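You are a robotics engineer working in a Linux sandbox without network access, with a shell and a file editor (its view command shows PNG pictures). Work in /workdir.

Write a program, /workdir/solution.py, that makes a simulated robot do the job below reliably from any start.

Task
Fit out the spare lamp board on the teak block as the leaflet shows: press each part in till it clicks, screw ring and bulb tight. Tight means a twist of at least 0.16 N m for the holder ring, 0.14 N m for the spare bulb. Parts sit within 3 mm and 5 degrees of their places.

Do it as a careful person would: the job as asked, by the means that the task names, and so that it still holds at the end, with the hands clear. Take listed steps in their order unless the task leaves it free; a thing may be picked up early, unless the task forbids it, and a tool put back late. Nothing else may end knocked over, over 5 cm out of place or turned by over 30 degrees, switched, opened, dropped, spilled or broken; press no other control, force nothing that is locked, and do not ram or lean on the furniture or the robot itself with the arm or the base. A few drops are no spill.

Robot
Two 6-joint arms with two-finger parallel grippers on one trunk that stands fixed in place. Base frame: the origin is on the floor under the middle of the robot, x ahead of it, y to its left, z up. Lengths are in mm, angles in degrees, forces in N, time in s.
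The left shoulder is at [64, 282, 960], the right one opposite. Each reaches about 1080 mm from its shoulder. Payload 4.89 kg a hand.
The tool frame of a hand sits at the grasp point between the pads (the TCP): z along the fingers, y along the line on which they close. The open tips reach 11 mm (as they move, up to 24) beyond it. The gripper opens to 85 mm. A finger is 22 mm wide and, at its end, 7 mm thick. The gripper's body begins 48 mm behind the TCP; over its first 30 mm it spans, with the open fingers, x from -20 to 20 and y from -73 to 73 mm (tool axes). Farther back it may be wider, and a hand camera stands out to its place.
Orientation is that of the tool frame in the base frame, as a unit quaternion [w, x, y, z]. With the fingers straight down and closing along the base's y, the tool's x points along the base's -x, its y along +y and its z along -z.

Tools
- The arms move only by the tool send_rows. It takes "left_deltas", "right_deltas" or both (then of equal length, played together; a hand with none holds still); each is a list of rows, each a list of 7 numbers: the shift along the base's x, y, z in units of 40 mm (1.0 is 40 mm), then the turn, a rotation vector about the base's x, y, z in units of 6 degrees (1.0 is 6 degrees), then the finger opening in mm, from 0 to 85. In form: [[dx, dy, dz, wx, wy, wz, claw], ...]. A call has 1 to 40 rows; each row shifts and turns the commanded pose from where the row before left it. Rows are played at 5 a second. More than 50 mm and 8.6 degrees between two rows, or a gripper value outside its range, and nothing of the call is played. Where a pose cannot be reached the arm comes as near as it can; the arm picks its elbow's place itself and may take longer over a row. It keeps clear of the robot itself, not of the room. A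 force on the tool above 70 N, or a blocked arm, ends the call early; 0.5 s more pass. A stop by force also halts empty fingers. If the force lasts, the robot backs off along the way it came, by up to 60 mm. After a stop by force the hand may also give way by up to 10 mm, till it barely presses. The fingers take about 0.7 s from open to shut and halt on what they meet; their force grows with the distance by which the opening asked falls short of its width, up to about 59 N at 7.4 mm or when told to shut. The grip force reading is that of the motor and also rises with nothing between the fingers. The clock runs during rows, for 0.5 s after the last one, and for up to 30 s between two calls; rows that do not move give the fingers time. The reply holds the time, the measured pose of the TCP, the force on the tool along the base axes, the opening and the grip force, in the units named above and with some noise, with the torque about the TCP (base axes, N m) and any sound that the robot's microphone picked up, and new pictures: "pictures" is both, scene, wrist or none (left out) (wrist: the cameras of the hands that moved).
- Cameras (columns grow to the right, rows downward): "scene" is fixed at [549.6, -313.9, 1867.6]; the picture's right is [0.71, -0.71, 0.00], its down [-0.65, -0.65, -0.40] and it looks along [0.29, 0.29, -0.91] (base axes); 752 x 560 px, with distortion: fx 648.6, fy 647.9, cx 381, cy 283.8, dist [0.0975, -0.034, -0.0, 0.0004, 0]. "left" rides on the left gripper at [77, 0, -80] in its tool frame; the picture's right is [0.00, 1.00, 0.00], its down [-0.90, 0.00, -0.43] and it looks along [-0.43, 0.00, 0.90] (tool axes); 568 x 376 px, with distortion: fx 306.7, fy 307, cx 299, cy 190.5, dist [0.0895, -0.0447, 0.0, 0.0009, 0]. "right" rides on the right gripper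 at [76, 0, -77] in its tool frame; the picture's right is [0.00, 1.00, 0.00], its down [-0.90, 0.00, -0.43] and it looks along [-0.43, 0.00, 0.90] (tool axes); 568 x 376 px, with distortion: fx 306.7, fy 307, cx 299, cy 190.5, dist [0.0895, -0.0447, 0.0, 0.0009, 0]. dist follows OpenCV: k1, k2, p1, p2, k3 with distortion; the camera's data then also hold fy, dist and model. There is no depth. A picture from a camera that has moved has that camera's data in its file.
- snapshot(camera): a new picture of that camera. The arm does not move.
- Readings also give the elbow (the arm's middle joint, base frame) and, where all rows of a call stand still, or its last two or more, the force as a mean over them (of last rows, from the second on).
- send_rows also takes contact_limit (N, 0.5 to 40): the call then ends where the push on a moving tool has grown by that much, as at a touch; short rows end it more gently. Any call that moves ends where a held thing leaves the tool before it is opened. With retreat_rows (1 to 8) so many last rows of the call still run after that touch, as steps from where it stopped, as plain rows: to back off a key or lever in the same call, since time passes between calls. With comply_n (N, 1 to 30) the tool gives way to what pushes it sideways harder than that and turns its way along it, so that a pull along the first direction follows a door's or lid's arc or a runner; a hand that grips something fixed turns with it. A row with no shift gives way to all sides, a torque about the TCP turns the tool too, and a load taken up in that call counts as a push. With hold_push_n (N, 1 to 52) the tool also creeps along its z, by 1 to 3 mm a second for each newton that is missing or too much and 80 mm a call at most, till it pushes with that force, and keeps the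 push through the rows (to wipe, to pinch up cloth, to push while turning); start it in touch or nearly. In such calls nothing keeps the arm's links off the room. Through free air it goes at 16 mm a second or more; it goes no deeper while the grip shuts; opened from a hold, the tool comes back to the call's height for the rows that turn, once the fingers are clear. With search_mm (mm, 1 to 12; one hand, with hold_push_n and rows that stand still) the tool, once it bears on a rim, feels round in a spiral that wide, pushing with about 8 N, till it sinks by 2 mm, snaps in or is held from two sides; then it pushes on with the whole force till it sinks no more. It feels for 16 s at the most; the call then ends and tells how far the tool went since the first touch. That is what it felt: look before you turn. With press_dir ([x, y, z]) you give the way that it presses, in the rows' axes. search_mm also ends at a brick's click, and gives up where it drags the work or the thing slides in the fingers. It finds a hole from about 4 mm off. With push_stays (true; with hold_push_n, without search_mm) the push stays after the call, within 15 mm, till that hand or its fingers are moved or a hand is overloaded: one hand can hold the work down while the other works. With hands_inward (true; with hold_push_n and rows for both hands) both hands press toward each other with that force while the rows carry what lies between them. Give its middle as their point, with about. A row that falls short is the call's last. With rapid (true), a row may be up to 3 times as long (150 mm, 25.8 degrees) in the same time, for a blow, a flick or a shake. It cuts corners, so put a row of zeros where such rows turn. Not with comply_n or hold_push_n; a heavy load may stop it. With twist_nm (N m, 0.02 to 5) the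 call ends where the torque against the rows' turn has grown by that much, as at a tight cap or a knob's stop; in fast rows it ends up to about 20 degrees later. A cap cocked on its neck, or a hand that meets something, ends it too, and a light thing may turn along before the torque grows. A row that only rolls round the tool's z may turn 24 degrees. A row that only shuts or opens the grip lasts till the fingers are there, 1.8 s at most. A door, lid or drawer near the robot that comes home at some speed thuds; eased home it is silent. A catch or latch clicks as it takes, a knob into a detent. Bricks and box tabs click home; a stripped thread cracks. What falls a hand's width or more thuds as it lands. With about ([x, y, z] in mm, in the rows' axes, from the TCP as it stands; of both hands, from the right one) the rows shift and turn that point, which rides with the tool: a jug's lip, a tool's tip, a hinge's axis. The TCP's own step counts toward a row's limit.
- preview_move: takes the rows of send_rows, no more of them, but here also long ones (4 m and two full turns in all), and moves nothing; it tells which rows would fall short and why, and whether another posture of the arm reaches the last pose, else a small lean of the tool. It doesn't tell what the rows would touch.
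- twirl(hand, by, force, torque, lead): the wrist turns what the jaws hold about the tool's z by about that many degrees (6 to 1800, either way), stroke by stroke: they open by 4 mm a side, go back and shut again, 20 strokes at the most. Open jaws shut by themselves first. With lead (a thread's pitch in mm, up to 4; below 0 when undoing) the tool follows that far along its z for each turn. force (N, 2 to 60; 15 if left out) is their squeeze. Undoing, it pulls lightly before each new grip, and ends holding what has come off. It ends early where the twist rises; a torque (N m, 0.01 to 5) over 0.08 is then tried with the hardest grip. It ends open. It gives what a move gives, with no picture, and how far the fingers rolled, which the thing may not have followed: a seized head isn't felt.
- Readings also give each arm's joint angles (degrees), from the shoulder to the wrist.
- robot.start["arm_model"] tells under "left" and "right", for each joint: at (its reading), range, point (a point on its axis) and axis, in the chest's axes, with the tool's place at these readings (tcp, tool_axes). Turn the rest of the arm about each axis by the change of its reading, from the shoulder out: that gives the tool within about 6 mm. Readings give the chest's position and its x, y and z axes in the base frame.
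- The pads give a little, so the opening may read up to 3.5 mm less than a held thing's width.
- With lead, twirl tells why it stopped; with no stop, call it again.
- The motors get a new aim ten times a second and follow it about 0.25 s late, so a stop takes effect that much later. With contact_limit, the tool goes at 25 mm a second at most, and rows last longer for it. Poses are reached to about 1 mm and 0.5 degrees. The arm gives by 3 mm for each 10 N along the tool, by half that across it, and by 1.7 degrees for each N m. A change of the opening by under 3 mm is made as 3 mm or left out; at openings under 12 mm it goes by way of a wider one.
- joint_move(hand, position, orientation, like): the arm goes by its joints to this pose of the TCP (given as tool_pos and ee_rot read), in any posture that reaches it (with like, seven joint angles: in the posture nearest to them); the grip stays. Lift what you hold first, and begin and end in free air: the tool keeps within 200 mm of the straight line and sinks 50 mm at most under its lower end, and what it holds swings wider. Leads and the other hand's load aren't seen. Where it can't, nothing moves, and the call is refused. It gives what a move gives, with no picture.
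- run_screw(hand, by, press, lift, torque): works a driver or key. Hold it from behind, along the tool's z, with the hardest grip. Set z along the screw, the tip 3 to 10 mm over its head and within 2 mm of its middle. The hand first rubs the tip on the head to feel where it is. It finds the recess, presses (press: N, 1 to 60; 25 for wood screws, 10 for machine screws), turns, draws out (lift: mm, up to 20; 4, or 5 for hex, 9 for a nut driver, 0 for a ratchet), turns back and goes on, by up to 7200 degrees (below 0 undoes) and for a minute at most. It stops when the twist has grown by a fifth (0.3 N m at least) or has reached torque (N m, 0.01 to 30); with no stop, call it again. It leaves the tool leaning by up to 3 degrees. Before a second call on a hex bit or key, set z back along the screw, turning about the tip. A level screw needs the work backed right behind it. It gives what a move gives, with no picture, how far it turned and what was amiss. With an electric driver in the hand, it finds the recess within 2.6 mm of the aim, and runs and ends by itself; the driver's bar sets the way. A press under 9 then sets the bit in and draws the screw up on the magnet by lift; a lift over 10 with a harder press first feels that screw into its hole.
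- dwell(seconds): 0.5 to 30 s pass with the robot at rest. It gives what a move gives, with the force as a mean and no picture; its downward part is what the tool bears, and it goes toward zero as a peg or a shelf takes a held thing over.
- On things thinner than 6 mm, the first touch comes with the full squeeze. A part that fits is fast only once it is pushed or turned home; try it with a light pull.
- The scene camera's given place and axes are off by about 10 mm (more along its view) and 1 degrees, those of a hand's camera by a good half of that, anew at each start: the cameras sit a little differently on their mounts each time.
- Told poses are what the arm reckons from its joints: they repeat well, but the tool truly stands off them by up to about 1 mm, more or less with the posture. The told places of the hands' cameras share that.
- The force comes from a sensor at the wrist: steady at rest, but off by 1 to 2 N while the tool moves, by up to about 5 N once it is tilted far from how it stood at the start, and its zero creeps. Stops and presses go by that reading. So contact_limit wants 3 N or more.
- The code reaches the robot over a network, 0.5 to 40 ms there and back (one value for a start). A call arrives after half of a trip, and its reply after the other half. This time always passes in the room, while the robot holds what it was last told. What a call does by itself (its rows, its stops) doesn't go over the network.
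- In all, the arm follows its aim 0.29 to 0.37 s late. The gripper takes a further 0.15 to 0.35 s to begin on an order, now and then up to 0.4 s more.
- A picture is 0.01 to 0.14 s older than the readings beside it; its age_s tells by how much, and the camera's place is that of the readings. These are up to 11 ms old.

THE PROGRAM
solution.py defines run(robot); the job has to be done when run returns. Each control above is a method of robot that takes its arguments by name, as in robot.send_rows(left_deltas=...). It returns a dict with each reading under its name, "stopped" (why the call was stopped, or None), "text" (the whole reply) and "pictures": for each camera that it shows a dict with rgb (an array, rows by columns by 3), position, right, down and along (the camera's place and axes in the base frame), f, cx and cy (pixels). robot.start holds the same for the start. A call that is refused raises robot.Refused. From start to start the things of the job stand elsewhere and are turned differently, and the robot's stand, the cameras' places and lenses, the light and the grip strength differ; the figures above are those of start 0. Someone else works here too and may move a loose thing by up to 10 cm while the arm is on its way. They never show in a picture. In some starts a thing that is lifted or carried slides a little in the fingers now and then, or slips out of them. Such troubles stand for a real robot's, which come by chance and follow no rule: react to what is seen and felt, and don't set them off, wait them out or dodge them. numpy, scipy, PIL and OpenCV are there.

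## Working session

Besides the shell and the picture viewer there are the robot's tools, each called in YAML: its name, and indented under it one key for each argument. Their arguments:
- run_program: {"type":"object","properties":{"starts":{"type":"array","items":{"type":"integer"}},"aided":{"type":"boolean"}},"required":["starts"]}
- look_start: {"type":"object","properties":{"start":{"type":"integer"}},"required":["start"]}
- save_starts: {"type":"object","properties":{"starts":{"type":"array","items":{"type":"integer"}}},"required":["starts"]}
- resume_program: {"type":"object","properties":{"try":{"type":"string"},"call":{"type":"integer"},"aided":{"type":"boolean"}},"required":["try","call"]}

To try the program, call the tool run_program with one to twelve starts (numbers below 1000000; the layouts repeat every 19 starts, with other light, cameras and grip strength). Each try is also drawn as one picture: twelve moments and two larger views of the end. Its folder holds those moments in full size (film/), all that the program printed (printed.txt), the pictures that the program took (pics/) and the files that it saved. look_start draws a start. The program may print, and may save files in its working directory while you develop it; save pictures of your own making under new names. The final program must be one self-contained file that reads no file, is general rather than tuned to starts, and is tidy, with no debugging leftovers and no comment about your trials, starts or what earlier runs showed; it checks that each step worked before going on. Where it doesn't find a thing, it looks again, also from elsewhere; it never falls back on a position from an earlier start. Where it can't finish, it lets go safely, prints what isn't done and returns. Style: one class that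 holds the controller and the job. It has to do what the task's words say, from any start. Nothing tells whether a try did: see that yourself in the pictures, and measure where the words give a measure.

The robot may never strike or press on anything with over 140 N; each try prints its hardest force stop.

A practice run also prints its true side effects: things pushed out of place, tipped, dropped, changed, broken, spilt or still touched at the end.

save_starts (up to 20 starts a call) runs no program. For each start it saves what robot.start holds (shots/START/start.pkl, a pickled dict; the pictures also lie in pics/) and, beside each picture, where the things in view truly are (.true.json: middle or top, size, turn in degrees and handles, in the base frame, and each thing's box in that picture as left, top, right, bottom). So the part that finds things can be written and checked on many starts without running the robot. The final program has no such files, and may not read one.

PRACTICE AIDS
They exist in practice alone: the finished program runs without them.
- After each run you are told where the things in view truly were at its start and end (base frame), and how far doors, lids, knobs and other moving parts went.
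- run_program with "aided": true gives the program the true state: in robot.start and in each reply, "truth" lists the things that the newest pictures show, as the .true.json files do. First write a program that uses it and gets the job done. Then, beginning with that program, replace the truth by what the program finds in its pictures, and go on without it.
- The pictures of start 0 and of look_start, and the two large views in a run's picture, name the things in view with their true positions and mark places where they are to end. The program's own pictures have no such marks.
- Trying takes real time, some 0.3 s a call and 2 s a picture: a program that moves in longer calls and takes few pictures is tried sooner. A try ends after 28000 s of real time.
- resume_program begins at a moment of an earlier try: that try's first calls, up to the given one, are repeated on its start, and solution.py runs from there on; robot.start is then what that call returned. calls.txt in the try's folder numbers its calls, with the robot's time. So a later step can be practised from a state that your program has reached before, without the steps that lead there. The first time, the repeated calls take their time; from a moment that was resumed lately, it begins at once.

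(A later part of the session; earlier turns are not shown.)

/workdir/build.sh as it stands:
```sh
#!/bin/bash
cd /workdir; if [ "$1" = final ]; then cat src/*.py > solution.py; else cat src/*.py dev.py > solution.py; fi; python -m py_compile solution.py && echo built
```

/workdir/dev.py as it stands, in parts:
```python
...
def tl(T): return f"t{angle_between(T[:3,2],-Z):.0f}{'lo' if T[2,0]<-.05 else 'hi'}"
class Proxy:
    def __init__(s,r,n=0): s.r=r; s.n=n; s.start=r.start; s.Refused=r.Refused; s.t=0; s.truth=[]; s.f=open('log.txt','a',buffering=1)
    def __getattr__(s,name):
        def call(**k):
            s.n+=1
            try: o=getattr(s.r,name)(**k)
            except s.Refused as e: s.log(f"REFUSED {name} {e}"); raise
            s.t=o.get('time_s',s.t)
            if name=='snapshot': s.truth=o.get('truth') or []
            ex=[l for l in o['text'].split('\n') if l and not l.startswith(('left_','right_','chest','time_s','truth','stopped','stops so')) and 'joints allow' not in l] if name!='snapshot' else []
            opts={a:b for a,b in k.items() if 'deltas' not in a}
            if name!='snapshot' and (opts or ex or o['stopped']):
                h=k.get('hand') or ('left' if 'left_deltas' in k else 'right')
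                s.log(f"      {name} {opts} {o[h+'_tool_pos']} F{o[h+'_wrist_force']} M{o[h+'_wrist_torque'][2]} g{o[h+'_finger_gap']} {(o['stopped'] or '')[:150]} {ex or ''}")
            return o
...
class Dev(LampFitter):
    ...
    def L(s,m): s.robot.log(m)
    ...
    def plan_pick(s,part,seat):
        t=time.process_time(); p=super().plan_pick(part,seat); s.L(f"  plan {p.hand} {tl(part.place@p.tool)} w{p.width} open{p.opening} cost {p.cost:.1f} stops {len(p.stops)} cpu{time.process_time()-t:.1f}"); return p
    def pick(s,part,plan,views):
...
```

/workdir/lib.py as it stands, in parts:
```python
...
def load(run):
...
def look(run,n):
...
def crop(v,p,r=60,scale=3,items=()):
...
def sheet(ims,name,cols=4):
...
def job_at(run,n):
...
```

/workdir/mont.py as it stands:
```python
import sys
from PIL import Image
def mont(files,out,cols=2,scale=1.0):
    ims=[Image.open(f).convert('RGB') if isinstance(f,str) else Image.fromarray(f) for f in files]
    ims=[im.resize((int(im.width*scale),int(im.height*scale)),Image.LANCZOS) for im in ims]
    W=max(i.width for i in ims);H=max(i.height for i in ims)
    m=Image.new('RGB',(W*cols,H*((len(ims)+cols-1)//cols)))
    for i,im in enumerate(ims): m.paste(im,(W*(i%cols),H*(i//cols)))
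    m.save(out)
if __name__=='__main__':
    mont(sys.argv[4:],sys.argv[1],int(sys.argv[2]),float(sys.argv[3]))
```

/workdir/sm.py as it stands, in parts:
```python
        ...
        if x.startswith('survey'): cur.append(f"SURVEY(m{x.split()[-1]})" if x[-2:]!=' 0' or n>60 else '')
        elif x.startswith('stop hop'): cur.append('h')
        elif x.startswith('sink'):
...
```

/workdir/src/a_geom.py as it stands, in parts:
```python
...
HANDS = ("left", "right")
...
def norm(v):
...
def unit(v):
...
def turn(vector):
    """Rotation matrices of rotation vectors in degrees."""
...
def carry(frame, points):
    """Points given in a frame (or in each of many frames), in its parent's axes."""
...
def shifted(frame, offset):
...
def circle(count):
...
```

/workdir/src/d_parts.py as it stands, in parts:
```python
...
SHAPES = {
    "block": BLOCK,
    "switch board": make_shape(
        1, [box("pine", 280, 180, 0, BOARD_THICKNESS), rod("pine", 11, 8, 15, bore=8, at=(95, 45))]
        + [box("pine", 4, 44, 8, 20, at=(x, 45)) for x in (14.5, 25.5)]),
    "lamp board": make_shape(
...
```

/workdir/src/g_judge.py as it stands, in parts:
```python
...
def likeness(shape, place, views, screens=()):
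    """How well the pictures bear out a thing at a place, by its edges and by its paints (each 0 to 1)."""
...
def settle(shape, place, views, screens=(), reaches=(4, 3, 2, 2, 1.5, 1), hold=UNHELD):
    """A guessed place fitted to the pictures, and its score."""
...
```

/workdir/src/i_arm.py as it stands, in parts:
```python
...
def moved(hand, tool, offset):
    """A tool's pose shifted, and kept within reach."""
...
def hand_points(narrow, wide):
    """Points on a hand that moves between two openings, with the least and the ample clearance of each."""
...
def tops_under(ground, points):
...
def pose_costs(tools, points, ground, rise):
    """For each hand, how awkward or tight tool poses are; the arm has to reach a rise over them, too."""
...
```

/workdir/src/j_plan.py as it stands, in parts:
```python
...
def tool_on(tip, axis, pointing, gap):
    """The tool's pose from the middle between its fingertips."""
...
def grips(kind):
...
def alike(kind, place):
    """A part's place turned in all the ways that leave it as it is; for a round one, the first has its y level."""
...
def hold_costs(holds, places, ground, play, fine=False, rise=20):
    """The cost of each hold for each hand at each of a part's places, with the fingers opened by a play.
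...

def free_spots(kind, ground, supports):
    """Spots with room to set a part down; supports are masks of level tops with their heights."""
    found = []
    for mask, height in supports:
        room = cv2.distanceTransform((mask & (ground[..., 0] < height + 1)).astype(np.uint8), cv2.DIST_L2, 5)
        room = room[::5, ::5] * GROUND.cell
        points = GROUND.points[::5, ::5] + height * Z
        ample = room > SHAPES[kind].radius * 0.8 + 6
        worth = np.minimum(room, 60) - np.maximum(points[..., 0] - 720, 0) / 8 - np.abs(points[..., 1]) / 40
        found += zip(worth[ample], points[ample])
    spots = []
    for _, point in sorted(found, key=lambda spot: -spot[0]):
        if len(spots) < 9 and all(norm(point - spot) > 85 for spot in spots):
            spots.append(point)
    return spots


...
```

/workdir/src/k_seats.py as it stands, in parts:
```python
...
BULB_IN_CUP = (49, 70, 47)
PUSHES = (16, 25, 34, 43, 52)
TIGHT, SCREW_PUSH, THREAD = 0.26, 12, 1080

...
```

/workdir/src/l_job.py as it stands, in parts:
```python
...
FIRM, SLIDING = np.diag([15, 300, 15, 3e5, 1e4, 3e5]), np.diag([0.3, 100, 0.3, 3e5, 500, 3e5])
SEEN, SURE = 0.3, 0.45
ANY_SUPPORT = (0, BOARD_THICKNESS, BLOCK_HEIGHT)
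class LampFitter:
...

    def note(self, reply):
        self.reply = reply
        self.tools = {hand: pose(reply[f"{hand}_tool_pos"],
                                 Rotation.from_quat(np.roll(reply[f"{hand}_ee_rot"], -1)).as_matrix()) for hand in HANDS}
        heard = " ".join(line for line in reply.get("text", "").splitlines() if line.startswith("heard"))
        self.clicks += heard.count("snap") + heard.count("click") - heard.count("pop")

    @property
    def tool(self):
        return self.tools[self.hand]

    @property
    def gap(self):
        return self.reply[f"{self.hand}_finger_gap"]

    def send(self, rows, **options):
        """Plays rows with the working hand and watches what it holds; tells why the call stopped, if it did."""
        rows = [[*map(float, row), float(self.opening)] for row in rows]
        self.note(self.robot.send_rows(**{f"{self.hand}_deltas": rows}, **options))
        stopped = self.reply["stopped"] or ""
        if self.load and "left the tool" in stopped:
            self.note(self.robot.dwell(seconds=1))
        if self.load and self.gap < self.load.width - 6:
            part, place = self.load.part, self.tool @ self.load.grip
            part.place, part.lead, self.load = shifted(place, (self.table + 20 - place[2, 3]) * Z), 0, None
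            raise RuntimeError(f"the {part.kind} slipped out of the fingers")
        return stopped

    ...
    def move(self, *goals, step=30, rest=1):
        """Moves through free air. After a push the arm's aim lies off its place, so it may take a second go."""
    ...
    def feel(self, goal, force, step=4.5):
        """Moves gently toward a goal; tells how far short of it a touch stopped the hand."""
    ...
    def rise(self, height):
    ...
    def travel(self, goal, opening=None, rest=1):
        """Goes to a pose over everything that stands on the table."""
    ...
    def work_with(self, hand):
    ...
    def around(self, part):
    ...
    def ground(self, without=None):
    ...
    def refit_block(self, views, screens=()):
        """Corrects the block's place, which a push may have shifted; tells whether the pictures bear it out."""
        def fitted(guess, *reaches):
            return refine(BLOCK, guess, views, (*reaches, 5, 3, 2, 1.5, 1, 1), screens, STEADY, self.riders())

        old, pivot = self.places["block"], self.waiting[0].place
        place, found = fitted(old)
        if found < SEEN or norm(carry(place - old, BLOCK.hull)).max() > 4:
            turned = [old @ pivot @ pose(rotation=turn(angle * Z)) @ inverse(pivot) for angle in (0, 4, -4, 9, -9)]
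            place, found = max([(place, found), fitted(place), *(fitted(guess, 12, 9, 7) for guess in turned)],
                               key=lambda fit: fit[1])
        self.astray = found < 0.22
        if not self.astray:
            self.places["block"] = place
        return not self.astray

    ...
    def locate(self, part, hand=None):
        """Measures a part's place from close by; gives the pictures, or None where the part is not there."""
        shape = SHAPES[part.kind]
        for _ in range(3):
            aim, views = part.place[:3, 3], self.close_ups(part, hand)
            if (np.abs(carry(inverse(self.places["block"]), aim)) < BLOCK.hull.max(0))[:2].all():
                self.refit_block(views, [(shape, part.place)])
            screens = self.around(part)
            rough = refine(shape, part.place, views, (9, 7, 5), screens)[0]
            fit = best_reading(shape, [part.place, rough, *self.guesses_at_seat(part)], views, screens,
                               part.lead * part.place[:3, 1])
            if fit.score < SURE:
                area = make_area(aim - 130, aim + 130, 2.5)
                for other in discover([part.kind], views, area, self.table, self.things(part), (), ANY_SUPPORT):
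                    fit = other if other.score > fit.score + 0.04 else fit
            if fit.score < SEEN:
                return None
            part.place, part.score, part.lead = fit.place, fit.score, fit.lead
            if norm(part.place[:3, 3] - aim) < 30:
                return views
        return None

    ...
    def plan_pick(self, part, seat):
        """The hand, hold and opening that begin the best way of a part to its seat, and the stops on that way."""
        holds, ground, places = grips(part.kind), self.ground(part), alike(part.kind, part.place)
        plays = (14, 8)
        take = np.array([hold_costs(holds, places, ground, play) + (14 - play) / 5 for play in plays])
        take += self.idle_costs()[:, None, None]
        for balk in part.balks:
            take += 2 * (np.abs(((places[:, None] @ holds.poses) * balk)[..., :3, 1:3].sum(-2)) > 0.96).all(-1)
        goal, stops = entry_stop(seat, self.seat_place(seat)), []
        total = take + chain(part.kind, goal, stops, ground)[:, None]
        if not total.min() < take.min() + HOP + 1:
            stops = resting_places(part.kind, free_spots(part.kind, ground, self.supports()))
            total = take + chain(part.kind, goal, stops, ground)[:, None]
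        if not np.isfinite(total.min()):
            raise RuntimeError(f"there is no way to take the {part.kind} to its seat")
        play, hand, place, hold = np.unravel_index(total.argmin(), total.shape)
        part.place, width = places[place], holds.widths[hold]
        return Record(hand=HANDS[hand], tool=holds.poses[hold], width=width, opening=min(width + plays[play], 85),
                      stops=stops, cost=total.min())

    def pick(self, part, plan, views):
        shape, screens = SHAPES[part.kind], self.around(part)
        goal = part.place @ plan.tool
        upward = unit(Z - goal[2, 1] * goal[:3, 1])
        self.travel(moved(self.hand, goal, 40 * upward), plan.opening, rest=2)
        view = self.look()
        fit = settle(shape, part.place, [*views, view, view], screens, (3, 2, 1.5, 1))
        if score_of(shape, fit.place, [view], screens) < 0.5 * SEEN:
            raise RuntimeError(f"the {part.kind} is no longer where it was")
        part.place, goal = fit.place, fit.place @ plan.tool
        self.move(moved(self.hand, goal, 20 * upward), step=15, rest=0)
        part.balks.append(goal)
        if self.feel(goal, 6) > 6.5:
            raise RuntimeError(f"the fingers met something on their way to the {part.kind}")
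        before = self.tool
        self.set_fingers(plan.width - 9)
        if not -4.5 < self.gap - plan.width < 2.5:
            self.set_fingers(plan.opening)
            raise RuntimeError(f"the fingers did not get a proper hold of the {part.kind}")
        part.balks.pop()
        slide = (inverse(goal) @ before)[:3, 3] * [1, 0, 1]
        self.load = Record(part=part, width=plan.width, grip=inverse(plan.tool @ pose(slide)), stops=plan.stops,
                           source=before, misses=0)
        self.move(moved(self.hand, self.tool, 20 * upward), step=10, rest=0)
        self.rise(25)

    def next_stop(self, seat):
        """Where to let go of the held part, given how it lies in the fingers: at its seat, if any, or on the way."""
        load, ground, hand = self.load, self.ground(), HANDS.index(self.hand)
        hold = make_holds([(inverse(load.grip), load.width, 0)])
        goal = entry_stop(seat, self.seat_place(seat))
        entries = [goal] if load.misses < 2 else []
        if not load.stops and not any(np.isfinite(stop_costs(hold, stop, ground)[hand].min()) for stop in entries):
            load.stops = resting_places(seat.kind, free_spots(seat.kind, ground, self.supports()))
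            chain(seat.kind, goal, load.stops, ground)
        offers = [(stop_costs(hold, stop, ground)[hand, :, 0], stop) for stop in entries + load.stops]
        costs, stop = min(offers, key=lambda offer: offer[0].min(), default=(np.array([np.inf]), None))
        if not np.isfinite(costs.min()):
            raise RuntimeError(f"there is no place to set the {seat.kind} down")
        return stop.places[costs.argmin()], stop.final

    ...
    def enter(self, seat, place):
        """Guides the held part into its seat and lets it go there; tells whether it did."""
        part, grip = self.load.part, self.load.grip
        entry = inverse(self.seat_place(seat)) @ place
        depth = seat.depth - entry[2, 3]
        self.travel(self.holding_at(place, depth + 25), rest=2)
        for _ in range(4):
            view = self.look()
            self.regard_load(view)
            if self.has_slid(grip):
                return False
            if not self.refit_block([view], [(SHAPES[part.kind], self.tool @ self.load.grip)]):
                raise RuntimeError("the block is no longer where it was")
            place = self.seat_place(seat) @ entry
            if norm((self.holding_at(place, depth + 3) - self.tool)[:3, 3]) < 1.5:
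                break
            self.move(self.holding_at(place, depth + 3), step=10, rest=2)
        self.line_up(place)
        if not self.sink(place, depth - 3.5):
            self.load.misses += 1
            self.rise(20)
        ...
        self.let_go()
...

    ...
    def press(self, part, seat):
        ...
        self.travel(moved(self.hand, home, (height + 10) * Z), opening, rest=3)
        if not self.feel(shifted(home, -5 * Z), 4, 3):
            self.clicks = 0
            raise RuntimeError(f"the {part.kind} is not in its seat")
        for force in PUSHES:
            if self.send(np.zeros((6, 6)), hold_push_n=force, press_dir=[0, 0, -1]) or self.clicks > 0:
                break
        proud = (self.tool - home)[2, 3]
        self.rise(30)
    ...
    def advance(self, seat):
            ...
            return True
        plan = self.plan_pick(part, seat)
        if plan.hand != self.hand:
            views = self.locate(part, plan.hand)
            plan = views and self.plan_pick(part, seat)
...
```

View /workdir/v/a.png

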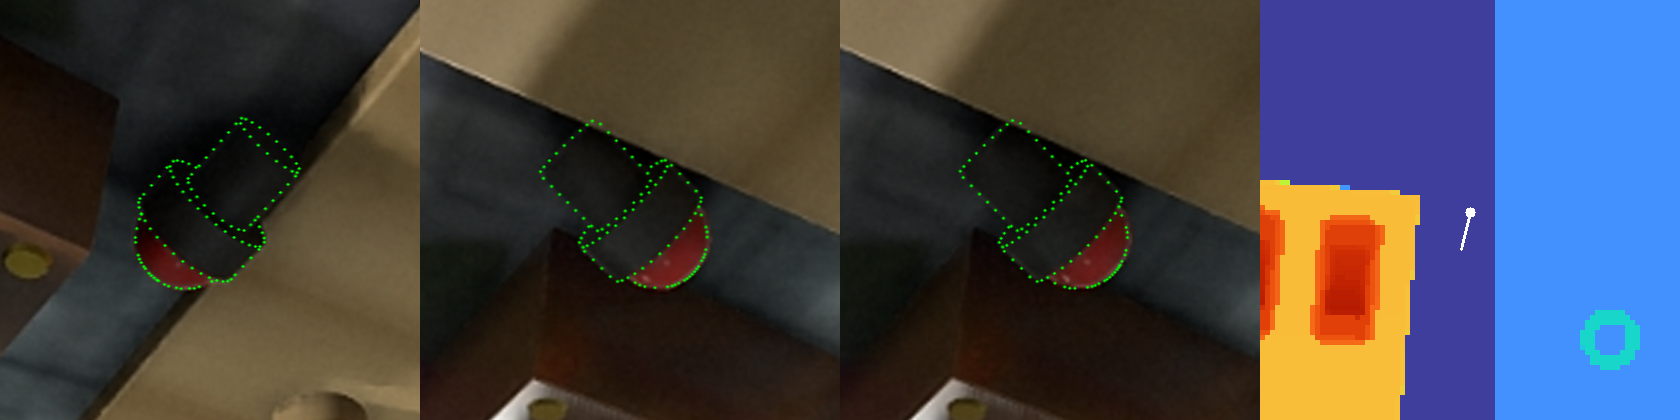

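```bash
cd /workdir && python - <<'EOF'
p='src/j_plan.py'; s=open(p).read()
s=s.replace('''def free_spots(kind, ground, supports):''','''def nudges(kind, place, ground):
    """Ways to push a part along its support with the shut fingers: the cost, the hand, where it starts, and the shift."""
    middle, points = place[:3, 3], carry(place, SHAPES[kind].points[::3])
    for way, distance in product(circle(24), (25, 45)):
        track = points + np.linspace(5, distance, 6)[:, None, None] * way
        tops = tops_under(ground, track)[..., 0]
        if (tops > track[..., 2] + 3).mean() > 0.01 or np.median(tops[-1]) < points[:, 2].min() - 12:
            continue
        there = alike(kind, shifted(place, distance * way))[:6]
        taking = min(hold_costs(grips(kind), there, ground, 14).min(), 12) + distance / 50
        behind = middle + (((points - middle) @ way).min() - 13) * way
        for lift, side, lean in product((-3, 0, 3, 6), (1, -1), (0, 20)):
            pointing = turn(-lean * Y) @ -Z
            start = tool_on(behind + lift * Z, side * unit(way - way @ pointing * pointing), pointing, 0)
            tools = shifted(start, np.linspace(0, distance + 6, 6)[:, None] * way)
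            for hand, cost in zip(HANDS, pose_costs(tools, hand_points(0, 0), ground, 20).max(1)):
                yield Record(cost=taking + cost + lift / 6 + lean / 20, hand=hand, start=start, shift=distance * way)


def free_spots(kind, ground, supports):''')
open(p,'w').write(s)
p='src/l_job.py'; s=open(p).read()
s=s.replace('''        """The hand, hold and opening that begin the best way of a part to its seat, and the stops on that way."""''',
'''        """The hand, hold and opening that begin the best way of a part to its seat, if any, and the stops on that way."""''')
s=s.replace('''        if not np.isfinite(total.min()):
            raise RuntimeError(f"there is no way to take the {part.kind} to its seat")
''','''        if not np.isfinite(total.min()):
            return None
''')
s=s.replace('''    def pick(self, part, plan, views):''','''    def nudge(self, part):
        """Pushes a part that cannot be taken as it lies to where the fingers have more room."""
        best = min(nudges(part.kind, part.place, self.ground(part)), default=None,
                   key=lambda nudge: nudge.cost + self.random.uniform(0, 0.3 * part.tries))
        part.balks, part.tries = [], part.tries + 1
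        if not best or not np.isfinite(best.cost):
            raise RuntimeError(f"there is no way to take the {part.kind}")
        self.work_with(best.hand)
        self.travel(moved(self.hand, best.start, 30 * Z), 0, rest=3)
        self.feel(best.start, 4)
        self.feel(shifted(self.tool, best.shift + 6 * unit(best.shift)), 6)
        part.place = shifted(part.place, ((self.tool - best.start)[:3, 3] - 6 * unit(best.shift)) * [1, 1, 0])
        self.move(shifted(self.tool, -5 * unit(best.shift)), rest=0)
        self.rise(40)

    def pick(self, part, plan, views):''')
s=s.replace('''        plan = self.plan_pick(part, seat)
        if plan.hand != self.hand:
''','''        plan = len(part.balks) < 4 and self.plan_pick(part, seat)
        if not plan:
            self.nudge(part)
        elif plan.hand != self.hand:
''')
s=s.replace("entries = [goal] if load.misses < 2 else []","entries = [] if load.missed else [goal]").replace("source=before, misses=0)","source=before, missed=False)").replace("self.load.misses += 1","self.load.missed = True")
s=s.replace('''        if not self.feel(shifted(home, -5 * Z), 4, 3):
            self.clicks = 0
            raise RuntimeError(f"the {part.kind} is not in its seat")
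        for force in PUSHES:
            if self.send(np.zeros((6, 6)), hold_push_n=force, press_dir=[0, 0, -1]) or self.clicks > 0:
                break
''','''        free = self.lifting
        if not self.feel(shifted(home, -5 * Z), 4, 3):
            self.clicks = 0
            raise RuntimeError(f"the {part.kind} is not in its seat")
        for stage in range(12):
            left = HARDEST_PUSH - (self.lifting - free)
            if left < 2 or stage > 1 and self.clicks > 0:
                break
            if self.send(np.outer([1, 1, 1, 0], np.r_[-Z, 0, 0, 0]) * min(left / 9, 1.5) / 40):
                break
''')
s=s.replace('''    def send(self, rows, **options):''','''    @property
    def lifting(self):
        """The upward force on the working hand."""
        return self.reply[f"{self.hand}_wrist_force"][2]

    def send(self, rows, **options):''')
open(p,'w').write(s)
p='src/k_seats.py'; s=open(p).read()
s=s.replace('''PUSHES = (16, 25, 34, 43, 52)
TIGHT, SCREW_PUSH, THREAD = 0.26, 12, 1080''','''HARDEST_PUSH, SCREW_PUSH = 53, 12
TIGHT, THREAD = 0.26, 1080''')
open(p,'w').write(s)
p='dev.py'; s=open(p).read()
s=s.replace('''p=super().plan_pick(part,seat); s.L(f"  plan {p.hand} {tl(part.place@p.tool)} w{p.width} open{p.opening} cost {p.cost:.1f} stops {len(p.stops)} cpu{time.process_time()-t:.1f}"); return p''',
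'''p=super().plan_pick(part,seat); s.L(f"  plan {p.hand} {tl(part.place@p.tool)} w{p.width} open{p.opening} cost {p.cost:.1f} stops {len(p.stops)} cpu{time.process_time()-t:.1f}" if p else '  plan none'); return p
    def nudge(s,part):
        old=part.place; super().nudge(part); s.L(f"  nudged {(part.place-old)[:3,3]}")
    def press(s,part,seat):
        s.robot.all=True
        try: return super().press(part,seat)
        finally: s.robot.all=False''')
s=s.replace("s.truth=[]; s.f=","s.truth=[]; s.all=False; s.f=").replace("(opts or ex or o['stopped'])","(opts or ex or o['stopped'] or s.all)")
open(p,'w').write(s)
p='sm.py'; s=open(p).read()
s=s.replace("        elif x.startswith('stop hop')","        elif x.startswith('nudged'): cur.append(f'NUDGE@{n}')\n        elif x.startswith('stop hop')")
open(p,'w').write(s)
EOF
python - <<'EOF'
from lib import *
j=job_at('015_start3',322)
part=[p for p in j.loose if p.kind=='lens'][0]
t=time.time(); N=sorted(nudges('lens',part.place,j.ground(part)),key=lambda n:n.cost); print(time.time()-t,len(N))
for n in N[:8]: print(round(n.cost,2),n.hand,n.start[:3,3],n.start[:3,1],n.start[:3,2],n.shift)
EOF
```

```text
0.5774636268615723 320
2.18 right [786.63  36.11 795.65] [-0.87 -0.5   0.  ] [ 0.  0. -1.] [-38.97 -22.5    0.  ]
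2.18 left [786.63  36.11 795.65] [ 0.87  0.5  -0.  ] [ 0.  0. -1.] [-38.97 -22.5    0.  ]
2.18 right [786.63  36.11 795.65] [ 0.87  0.5  -0.  ] [ 0.  0. -1.] [-38.97 -22.5    0.  ]
2.37 left [786.63  36.11 795.65] [-0.87 -0.5   0.  ] [ 0.  0. -1.] [-38.97 -22.5    0.  ]
2.68 right [786.63  36.11 798.65] [-0.87 -0.5   0.  ] [ 0.  0. -1.] [-38.97 -22.5    0.  ]
2.68 left [786.63  36.11 798.65] [ 0.87  0.5  -0.  ] [ 0.  0. -1.] [-38.97 -22.5    0.  ]
2.68 right [786.63  36.11 798.65] [ 0.87  0.5  -0.  ] [ 0.  0. -1.] [-38.97 -22.5    0.  ]
2.72 right [790.42  30.18 795.65] [-0.97 -0.26  0.  ] [ 0.  0. -1.] [-24.15  -6.47   0.  ]
```

```bash
cd /workdir && sed -i 's/for stage in range(12)/for stage in range(14)/' src/l_job.py && python lg.py 015_start18 529 575 | cut -c1-170 | grep -v "push: 12, }\|stroke\|twist" | head -40; python lg.py 015_start4 296 352 | cut -c1-170 | head -24
```

```text
 529 1090 load d[-4.3 -0. 0.5] r[-0. 2. -0.] scores [0.29, 0.09, 0.23, 0.07, 0.14, 0.11] err[ 2.7 3.2 -8.1] 0 0 WRONG
 529 1090 block True found 0.50 d[-0.1 -0. -0.1] r[0.02, -0.01, 0.03] err[ 0. -0.3 0.3] 0 -1
 537 1098 lined up in 8 off [ 0.6 -0.5 -20.1]
 538 1099 {cl: 5} [885.1, -77.1, 846.2] F[-0.6, -0.1, 0.1] M0.01 g45.1 TOUCH5 
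 538 1099 feel short 9.7 off [0.7 0.3 9.7]
 539 1101 {cl: 12} [885.2, -76.9, 846.2] F[-0.9, 0.1, 0.8] M0.02 g45.1 TOUCH7 
 539 1101 feel short 15.7 off [ 0.1 0.2 15.7]
 539 1101 sink True calls 2 at [0.4 1.2 9.7] least 14.5
 541 1104 advance ring
 545 1112 block True found 0.50 d[ 0.3 -0.2 0.2] r[-0.03, 0.01, -0.1] err[ 0.4 -0.4 0.5] 0 -1
 545 1112 locate ring right LOST err[ 6.1 5.5 -1.1] -33 0 WRONG
 547 1122 {cl: 6} [888.0, -75.0, 844.5] F[-1.7, -1.8, 4.2] M-0.03 g58.4 
 551 1127 {push: 12} [887.4, -78.2, 846.3] F[-5.5, -8.3, 11.5] M-0.07 g47.6 
 553 1130 {cl: 3} [888.9, -77.7, 850.6] F[0.2, 0.1, 0.3] M-0.06 g37.4 TOUCH4 
 553 1130 feel short 6.1 off [ 0. -0.2 6.1]
 558 1141 {push: 12} [887.1, -76.8, 844.9] F[-1.4, -4.0, 12.9] M-0.1 g47.6 
 561 1146 {cl: 3} [890.1, -75.6, 845.2] F[1.0, 0.2, 1.1] M0.03 g38.5 TOUCH3 
 561 1146 feel short 5.8 off [-0.3 0.6 5.8]
 567 1157 block True found 0.50 d[-2.9 0.4 0.1] r[-0.02, -0.01, -0.61] err[ 0.9 -0.7 0.6] 0 -0
 567 1157 locate ring right LOST err[18.1 8.5 1.9] -50 0 WRONG
 567 1157 TROUBLE the ring is not fast yet
 568 1160 advance ring
 572 1167 block True found 0.51 d[-0.1 0.4 -0.2] r[0.01, -0.0, 0.03] err[ 0.7 -0.3 0.4] 0 -0
 572 1167 locate ring right LOST err[18.1 8.5 1.9] -50 0 WRONG
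 296 583 block True found 0.43 d[-0.4 -0.1 0.1] r[-0.02, 0.03, 0.03] err[0.7 0.1 0.6] 0 -0
 296 583 locate regulator left [806.4 -13.8 799.8] up[0.02, 0.0, 1.0] score 0.53 moved 6.0 1deg err[ 0.4 0.2 -0.2] 1 0
 296 583 sits True [ 0.2 -0.1 0.8 0. -1.1 -0.5]
 298 590 {cl: 4} [806.3, -13.9, 832.4] F[-0.7, 0.4, 1.0] M-0.01 g14.3 TOUCH6 
 298 590 feel short 4.5 off [-0.3 -0.3 4.5]
 299 592 {push: 16, } [806.8, -14.0, 832.2] F[-2.6, 1.5, 16.1] M-0.01 g14.3 
 300 594 {push: 25, } [806.8, -14.1, 832.0] F[-5.7, 2.7, 25.3] M0.01 g14.9 
 301 595 {push: 34, } [806.4, -13.5, 830.8] F[-7.1, 3.6, 34.0] M0.0 g14.9 ['heard: snap']
 303 598 DONE regulator 57s cpu 83
 303 598 advance holder
 308 617 locate holder right LOST err[-0.2 -0.4 1.6] 0 0
 350 690 survey cpu20 tables [759.3, 760.1] block [ 849.8 6. 778.7 0. -0. -100.2] fuse0.56 ring0.55 bulb0.53 carr0.52 adap0.52 cap0.49 hold0.40 lens0.38 missing 0
 350 690 advance holder
```

```bash
cd /workdir && cat tw.py; python tw.py 015 | cut -c1-200; python lg.py 015_start8 590 640 | cut -c1-170 | tail -22
```

```text
import sys,glob,pickle,re,os
import numpy as np
for d in sorted(sum([glob.glob(f'/workdir/runs/{a}*') for a in sys.argv[1:]],[])):
    L=open(d+'/log.txt').read(); out=[]
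    for kind,name in (('ring','holder ring'),('bulb','spare bulb')):
        rel=[]
        for m in re.finditer(rf' *(\d+) +\d+ +locate {kind}',L):
            n=int(m[1]); T={}
            for k in (n-2,n):
                if os.path.exists(f'{d}/v/{k:04d}.pkl'): T.update({t['name']:t for t in pickle.load(open(f'{d}/v/{k:04d}.pkl','rb'))['truth']})
            if name in T and 'batten holder' in T and np.hypot(*np.subtract(T[name]['centre'],T['batten holder']['centre'])[:2])<4:
                rel.append((T[name]['yaw']-T['batten holder']['yaw'],T['batten holder']['yaw'],T[name]['centre'][2],T.get('teak switch block',{}).get('yaw',0)))
        if len(rel)>1:
            a,b=rel[0],rel[-1]; w=lambda x:(x+180)%360-180
            out.append(f"{kind}: past {w(a[0]-b[0]):.0f} holder {w(a[1]-b[1]):.0f} block {w(a[3]-b[3]):.0f} z {a[2]:.0f}>{b[2]:.0f}")
    print(d.split('/')[-1],out)
015_start0 ['ring: past 0 holder 11 block 0 z 819>813', 'bulb: past -2 holder 6 block 0 z 869>858']
015_start10 ['ring: past 0 holder 11 block 0 z 819>813', 'bulb: past -2 holder 6 block 0 z 869>858']
015_start12 ['ring: past 0 holder 9 block 0 z 819>813', 'bulb: past -2 holder 4 block 0 z 869>858']
015_start18 ['ring: past -2 holder 7 block 0 z 819>813', 'bulb: past 0 holder 3 block 0 z 869>858']
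015_start3 ['ring: past -1 holder 9 block 0 z 819>813', 'bulb: past 0 holder 4 block 0 z 869>858']
015_start4 ['ring: past 0 holder 4 block 0 z 819>813', 'bulb: past -1 holder 1 block 0 z 869>858']
015_start8 ['ring: past 0 holder 12 block 0 z 819>813', 'bulb: past 13 holder 5 block 0 z 869>858']
 609 1297 {push: 12} [835.6, -13.3, 897.9] F[-0.9, 0.1, 12.1] M-0.02 g54.0 
 610 1306 {push: 12, 'twist_nm': 0.26} [835.1, -12.4, 895.1] F[-1.2, 2.4, 11.7] M0.01 g54.0 
 611 1307 {cl: 3} [835.2, -12.3, 895.1] F[0.7, 0.9, 0.2] M-0.02 g54.0 TOUCH2 
 611 1307 feel short 6.0 off [0.1 0.1 6. ]
 612 1308 stroke False -140>140 of 280
 616 1316 {push: 12} [835.0, -13.1, 895.0] F[-0.6, 0.7, 13.3] M-0.01 g53.3 
 617 1324 {push: 12, 'twist_nm': 0.26} [835.1, -13.1, 892.2] F[-3.0, -0.2, 12.3] M0.02 g53.3 
 618 1326 {cl: 3} [835.0, -13.1, 892.3] F[-0.9, 0.9, -0.2] M-0.02 g53.3 TOUCH4 
 618 1326 feel short 6.1 off [-0.1 0. 6.1]
 619 1327 stroke False -140>140 of 280
 623 1335 {push: 12} [835.8, -13.1, 892.4] F[-1.3, 0.7, 12.7] M-0.01 g53.5 
 624 1344 {push: 12, 'twist_nm': 0.26} [835.1, -12.3, 889.6] F[-0.7, -0.3, 0.5] M-0.16 g53.5 stopped in row 38 (right hand): the torque grew by the amount asked; 
 625 1345 {push: 12, 'twist_nm': 0.52} [835.1, -12.0, 889.5] F[-0.2, 1.0, 0.2] M-0.18 g53.5 stopped in row 3 (right hand): the torque grew by the amount asked; 
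 626 1346 {cl: 3} [835.2, -12.0, 889.5] F[-0.7, 0.3, -0.1] M-0.13 g53.5 TOUCH3 
 626 1346 feel short 6.0 off [0.1 0. 6. ]
 627 1348 stroke True -140>120 of 280
 632 1357 block True found 0.50 d[0.1 0.1 0.1] r[-0.01, 0.0, -0.09] err[ 0.5 -0.1 1. ] 0 -0
 632 1357 locate bulb right [835. -13.1 859.8] up[-0.01, 0.0, 1.0] score 0.61 moved 10.7 1deg err[-0. -0.1 1.8] 1 0
 632 1357 DONE bulb 138s cpu 82
 633 1365 PRINT The lamp board is fitted out.
 634 1365 VERDICT all in place block moved 12 turned 2
 634 1365 END cpu 82 MB 441
```

```bash
cd /workdir && python lg.py 015_start4 350 372 | cut -c1-170 | head -8;  ls runs/015_start4/v | awk -F. '$1>303 && $1<362' | tr '\n' ' '; python - <<'EOF'
from lib import *
j=job_at('015_start4',303)
part=[p for p in j.loose if p.kind=='holder'][0]
ims=[]
for f in sorted(glob.glob('runs/015_start4/v/03*.pkl')):
    n=int(f[-8:-4])
    if 303<n<360:
        v=look('015_start4',n); sh=SHAPES['holder']
        fit=settle(sh,part.place,[v],j.around(part)); print(n,likeness(sh,fit.place,[v],j.around(part)),fit.score)
        ims.append(crop(v,part.place[:3,3],80,2,[(sh,fit.place)]))
sheet(ims[:5],'a',5)
EOF
```

```text
 350 690 survey cpu20 tables [759.3, 760.1] block [ 849.8 6. 778.7 0. -0. -100.2] fuse0.56 ring0.55 bulb0.53 carr0.52 adap0.52 cap0.49 hold0.40 lens0.38 missing 0
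 350 690 advance holder
 354 718 locate holder right [ 852. -202.4 791.3] up[-0.0, -0.0, 1.0] score 0.38 moved 0.2 1deg err[-0. -0.4 1.3] 0 0
 354 718 plan right t10hi w36.0 open50.0 cost 0.1 stops 0 cpu1.3
 358 728 {cl: 6} [852.2, -204.8, 814.4] F[-0.5, 0.7, -0.3] M0.0 g50.5 
 361 732 pick gap 34.8 hover-correction [-0. 0. 0.1 0.2 0.1 0. ]
 361 732 stop SEAT [881. -35.2 807.7] up[0.0, 0.0, 1.0] t10hi depth 11.0
 363 735 load d[-0.1 0. -0.2] r[0. 0.1 0. ] scores [0.31, 0.07, 0.07, 0.05, 0.11, 0.14] err[ 0.7 -0.2 1.3] 0 0
0306.pkl 0308.pkl 0352.pkl 0354.pkl 0356.pkl 306 [0.46 0.33] 0.2891674000234551
308 [0.49 0.29] 0.28597392467604654
352 [0.52 0.42] 0.3749283250001936
354 [0.51 0.35] 0.32775077216882176
356 [0.44 0.61] 0.4004124862733637
```

View /workdir/v/a.png

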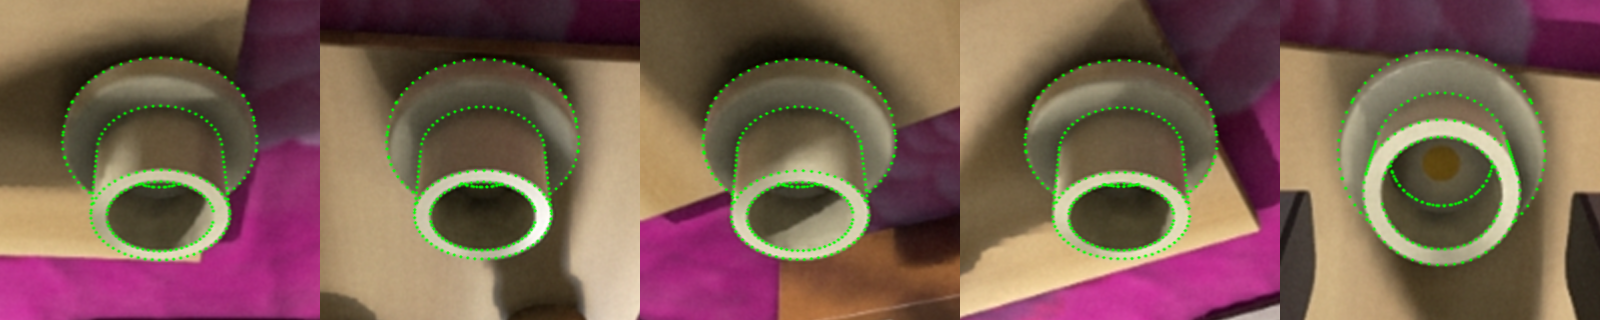

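```bash
cd /workdir && python - <<'EOF'
p='src/l_job.py'; s=open(p).read()
s=s.replace('''            if fit.score < SEEN:
                return None
            part.place, part.score, part.lead = fit.place, fit.score, fit.lead
            if norm(part.place[:3, 3] - aim) < 30:
''','''            off = norm(fit.place[:3, 3] - aim)
            if fit.score < (SEEN if off > 4 else CONFIRMED):
                return None
            part.place, part.score, part.lead = fit.place, fit.score, fit.lead
            if off < 30:
''').replace("SEEN, SURE = 0.3, 0.45","CONFIRMED, SEEN, SURE = 0.22, 0.3, 0.45").replace("self.astray = found < 0.22","self.astray = found < CONFIRMED")
open(p,'w').write(s)
EOF
./build.sh
```

```text
built
```

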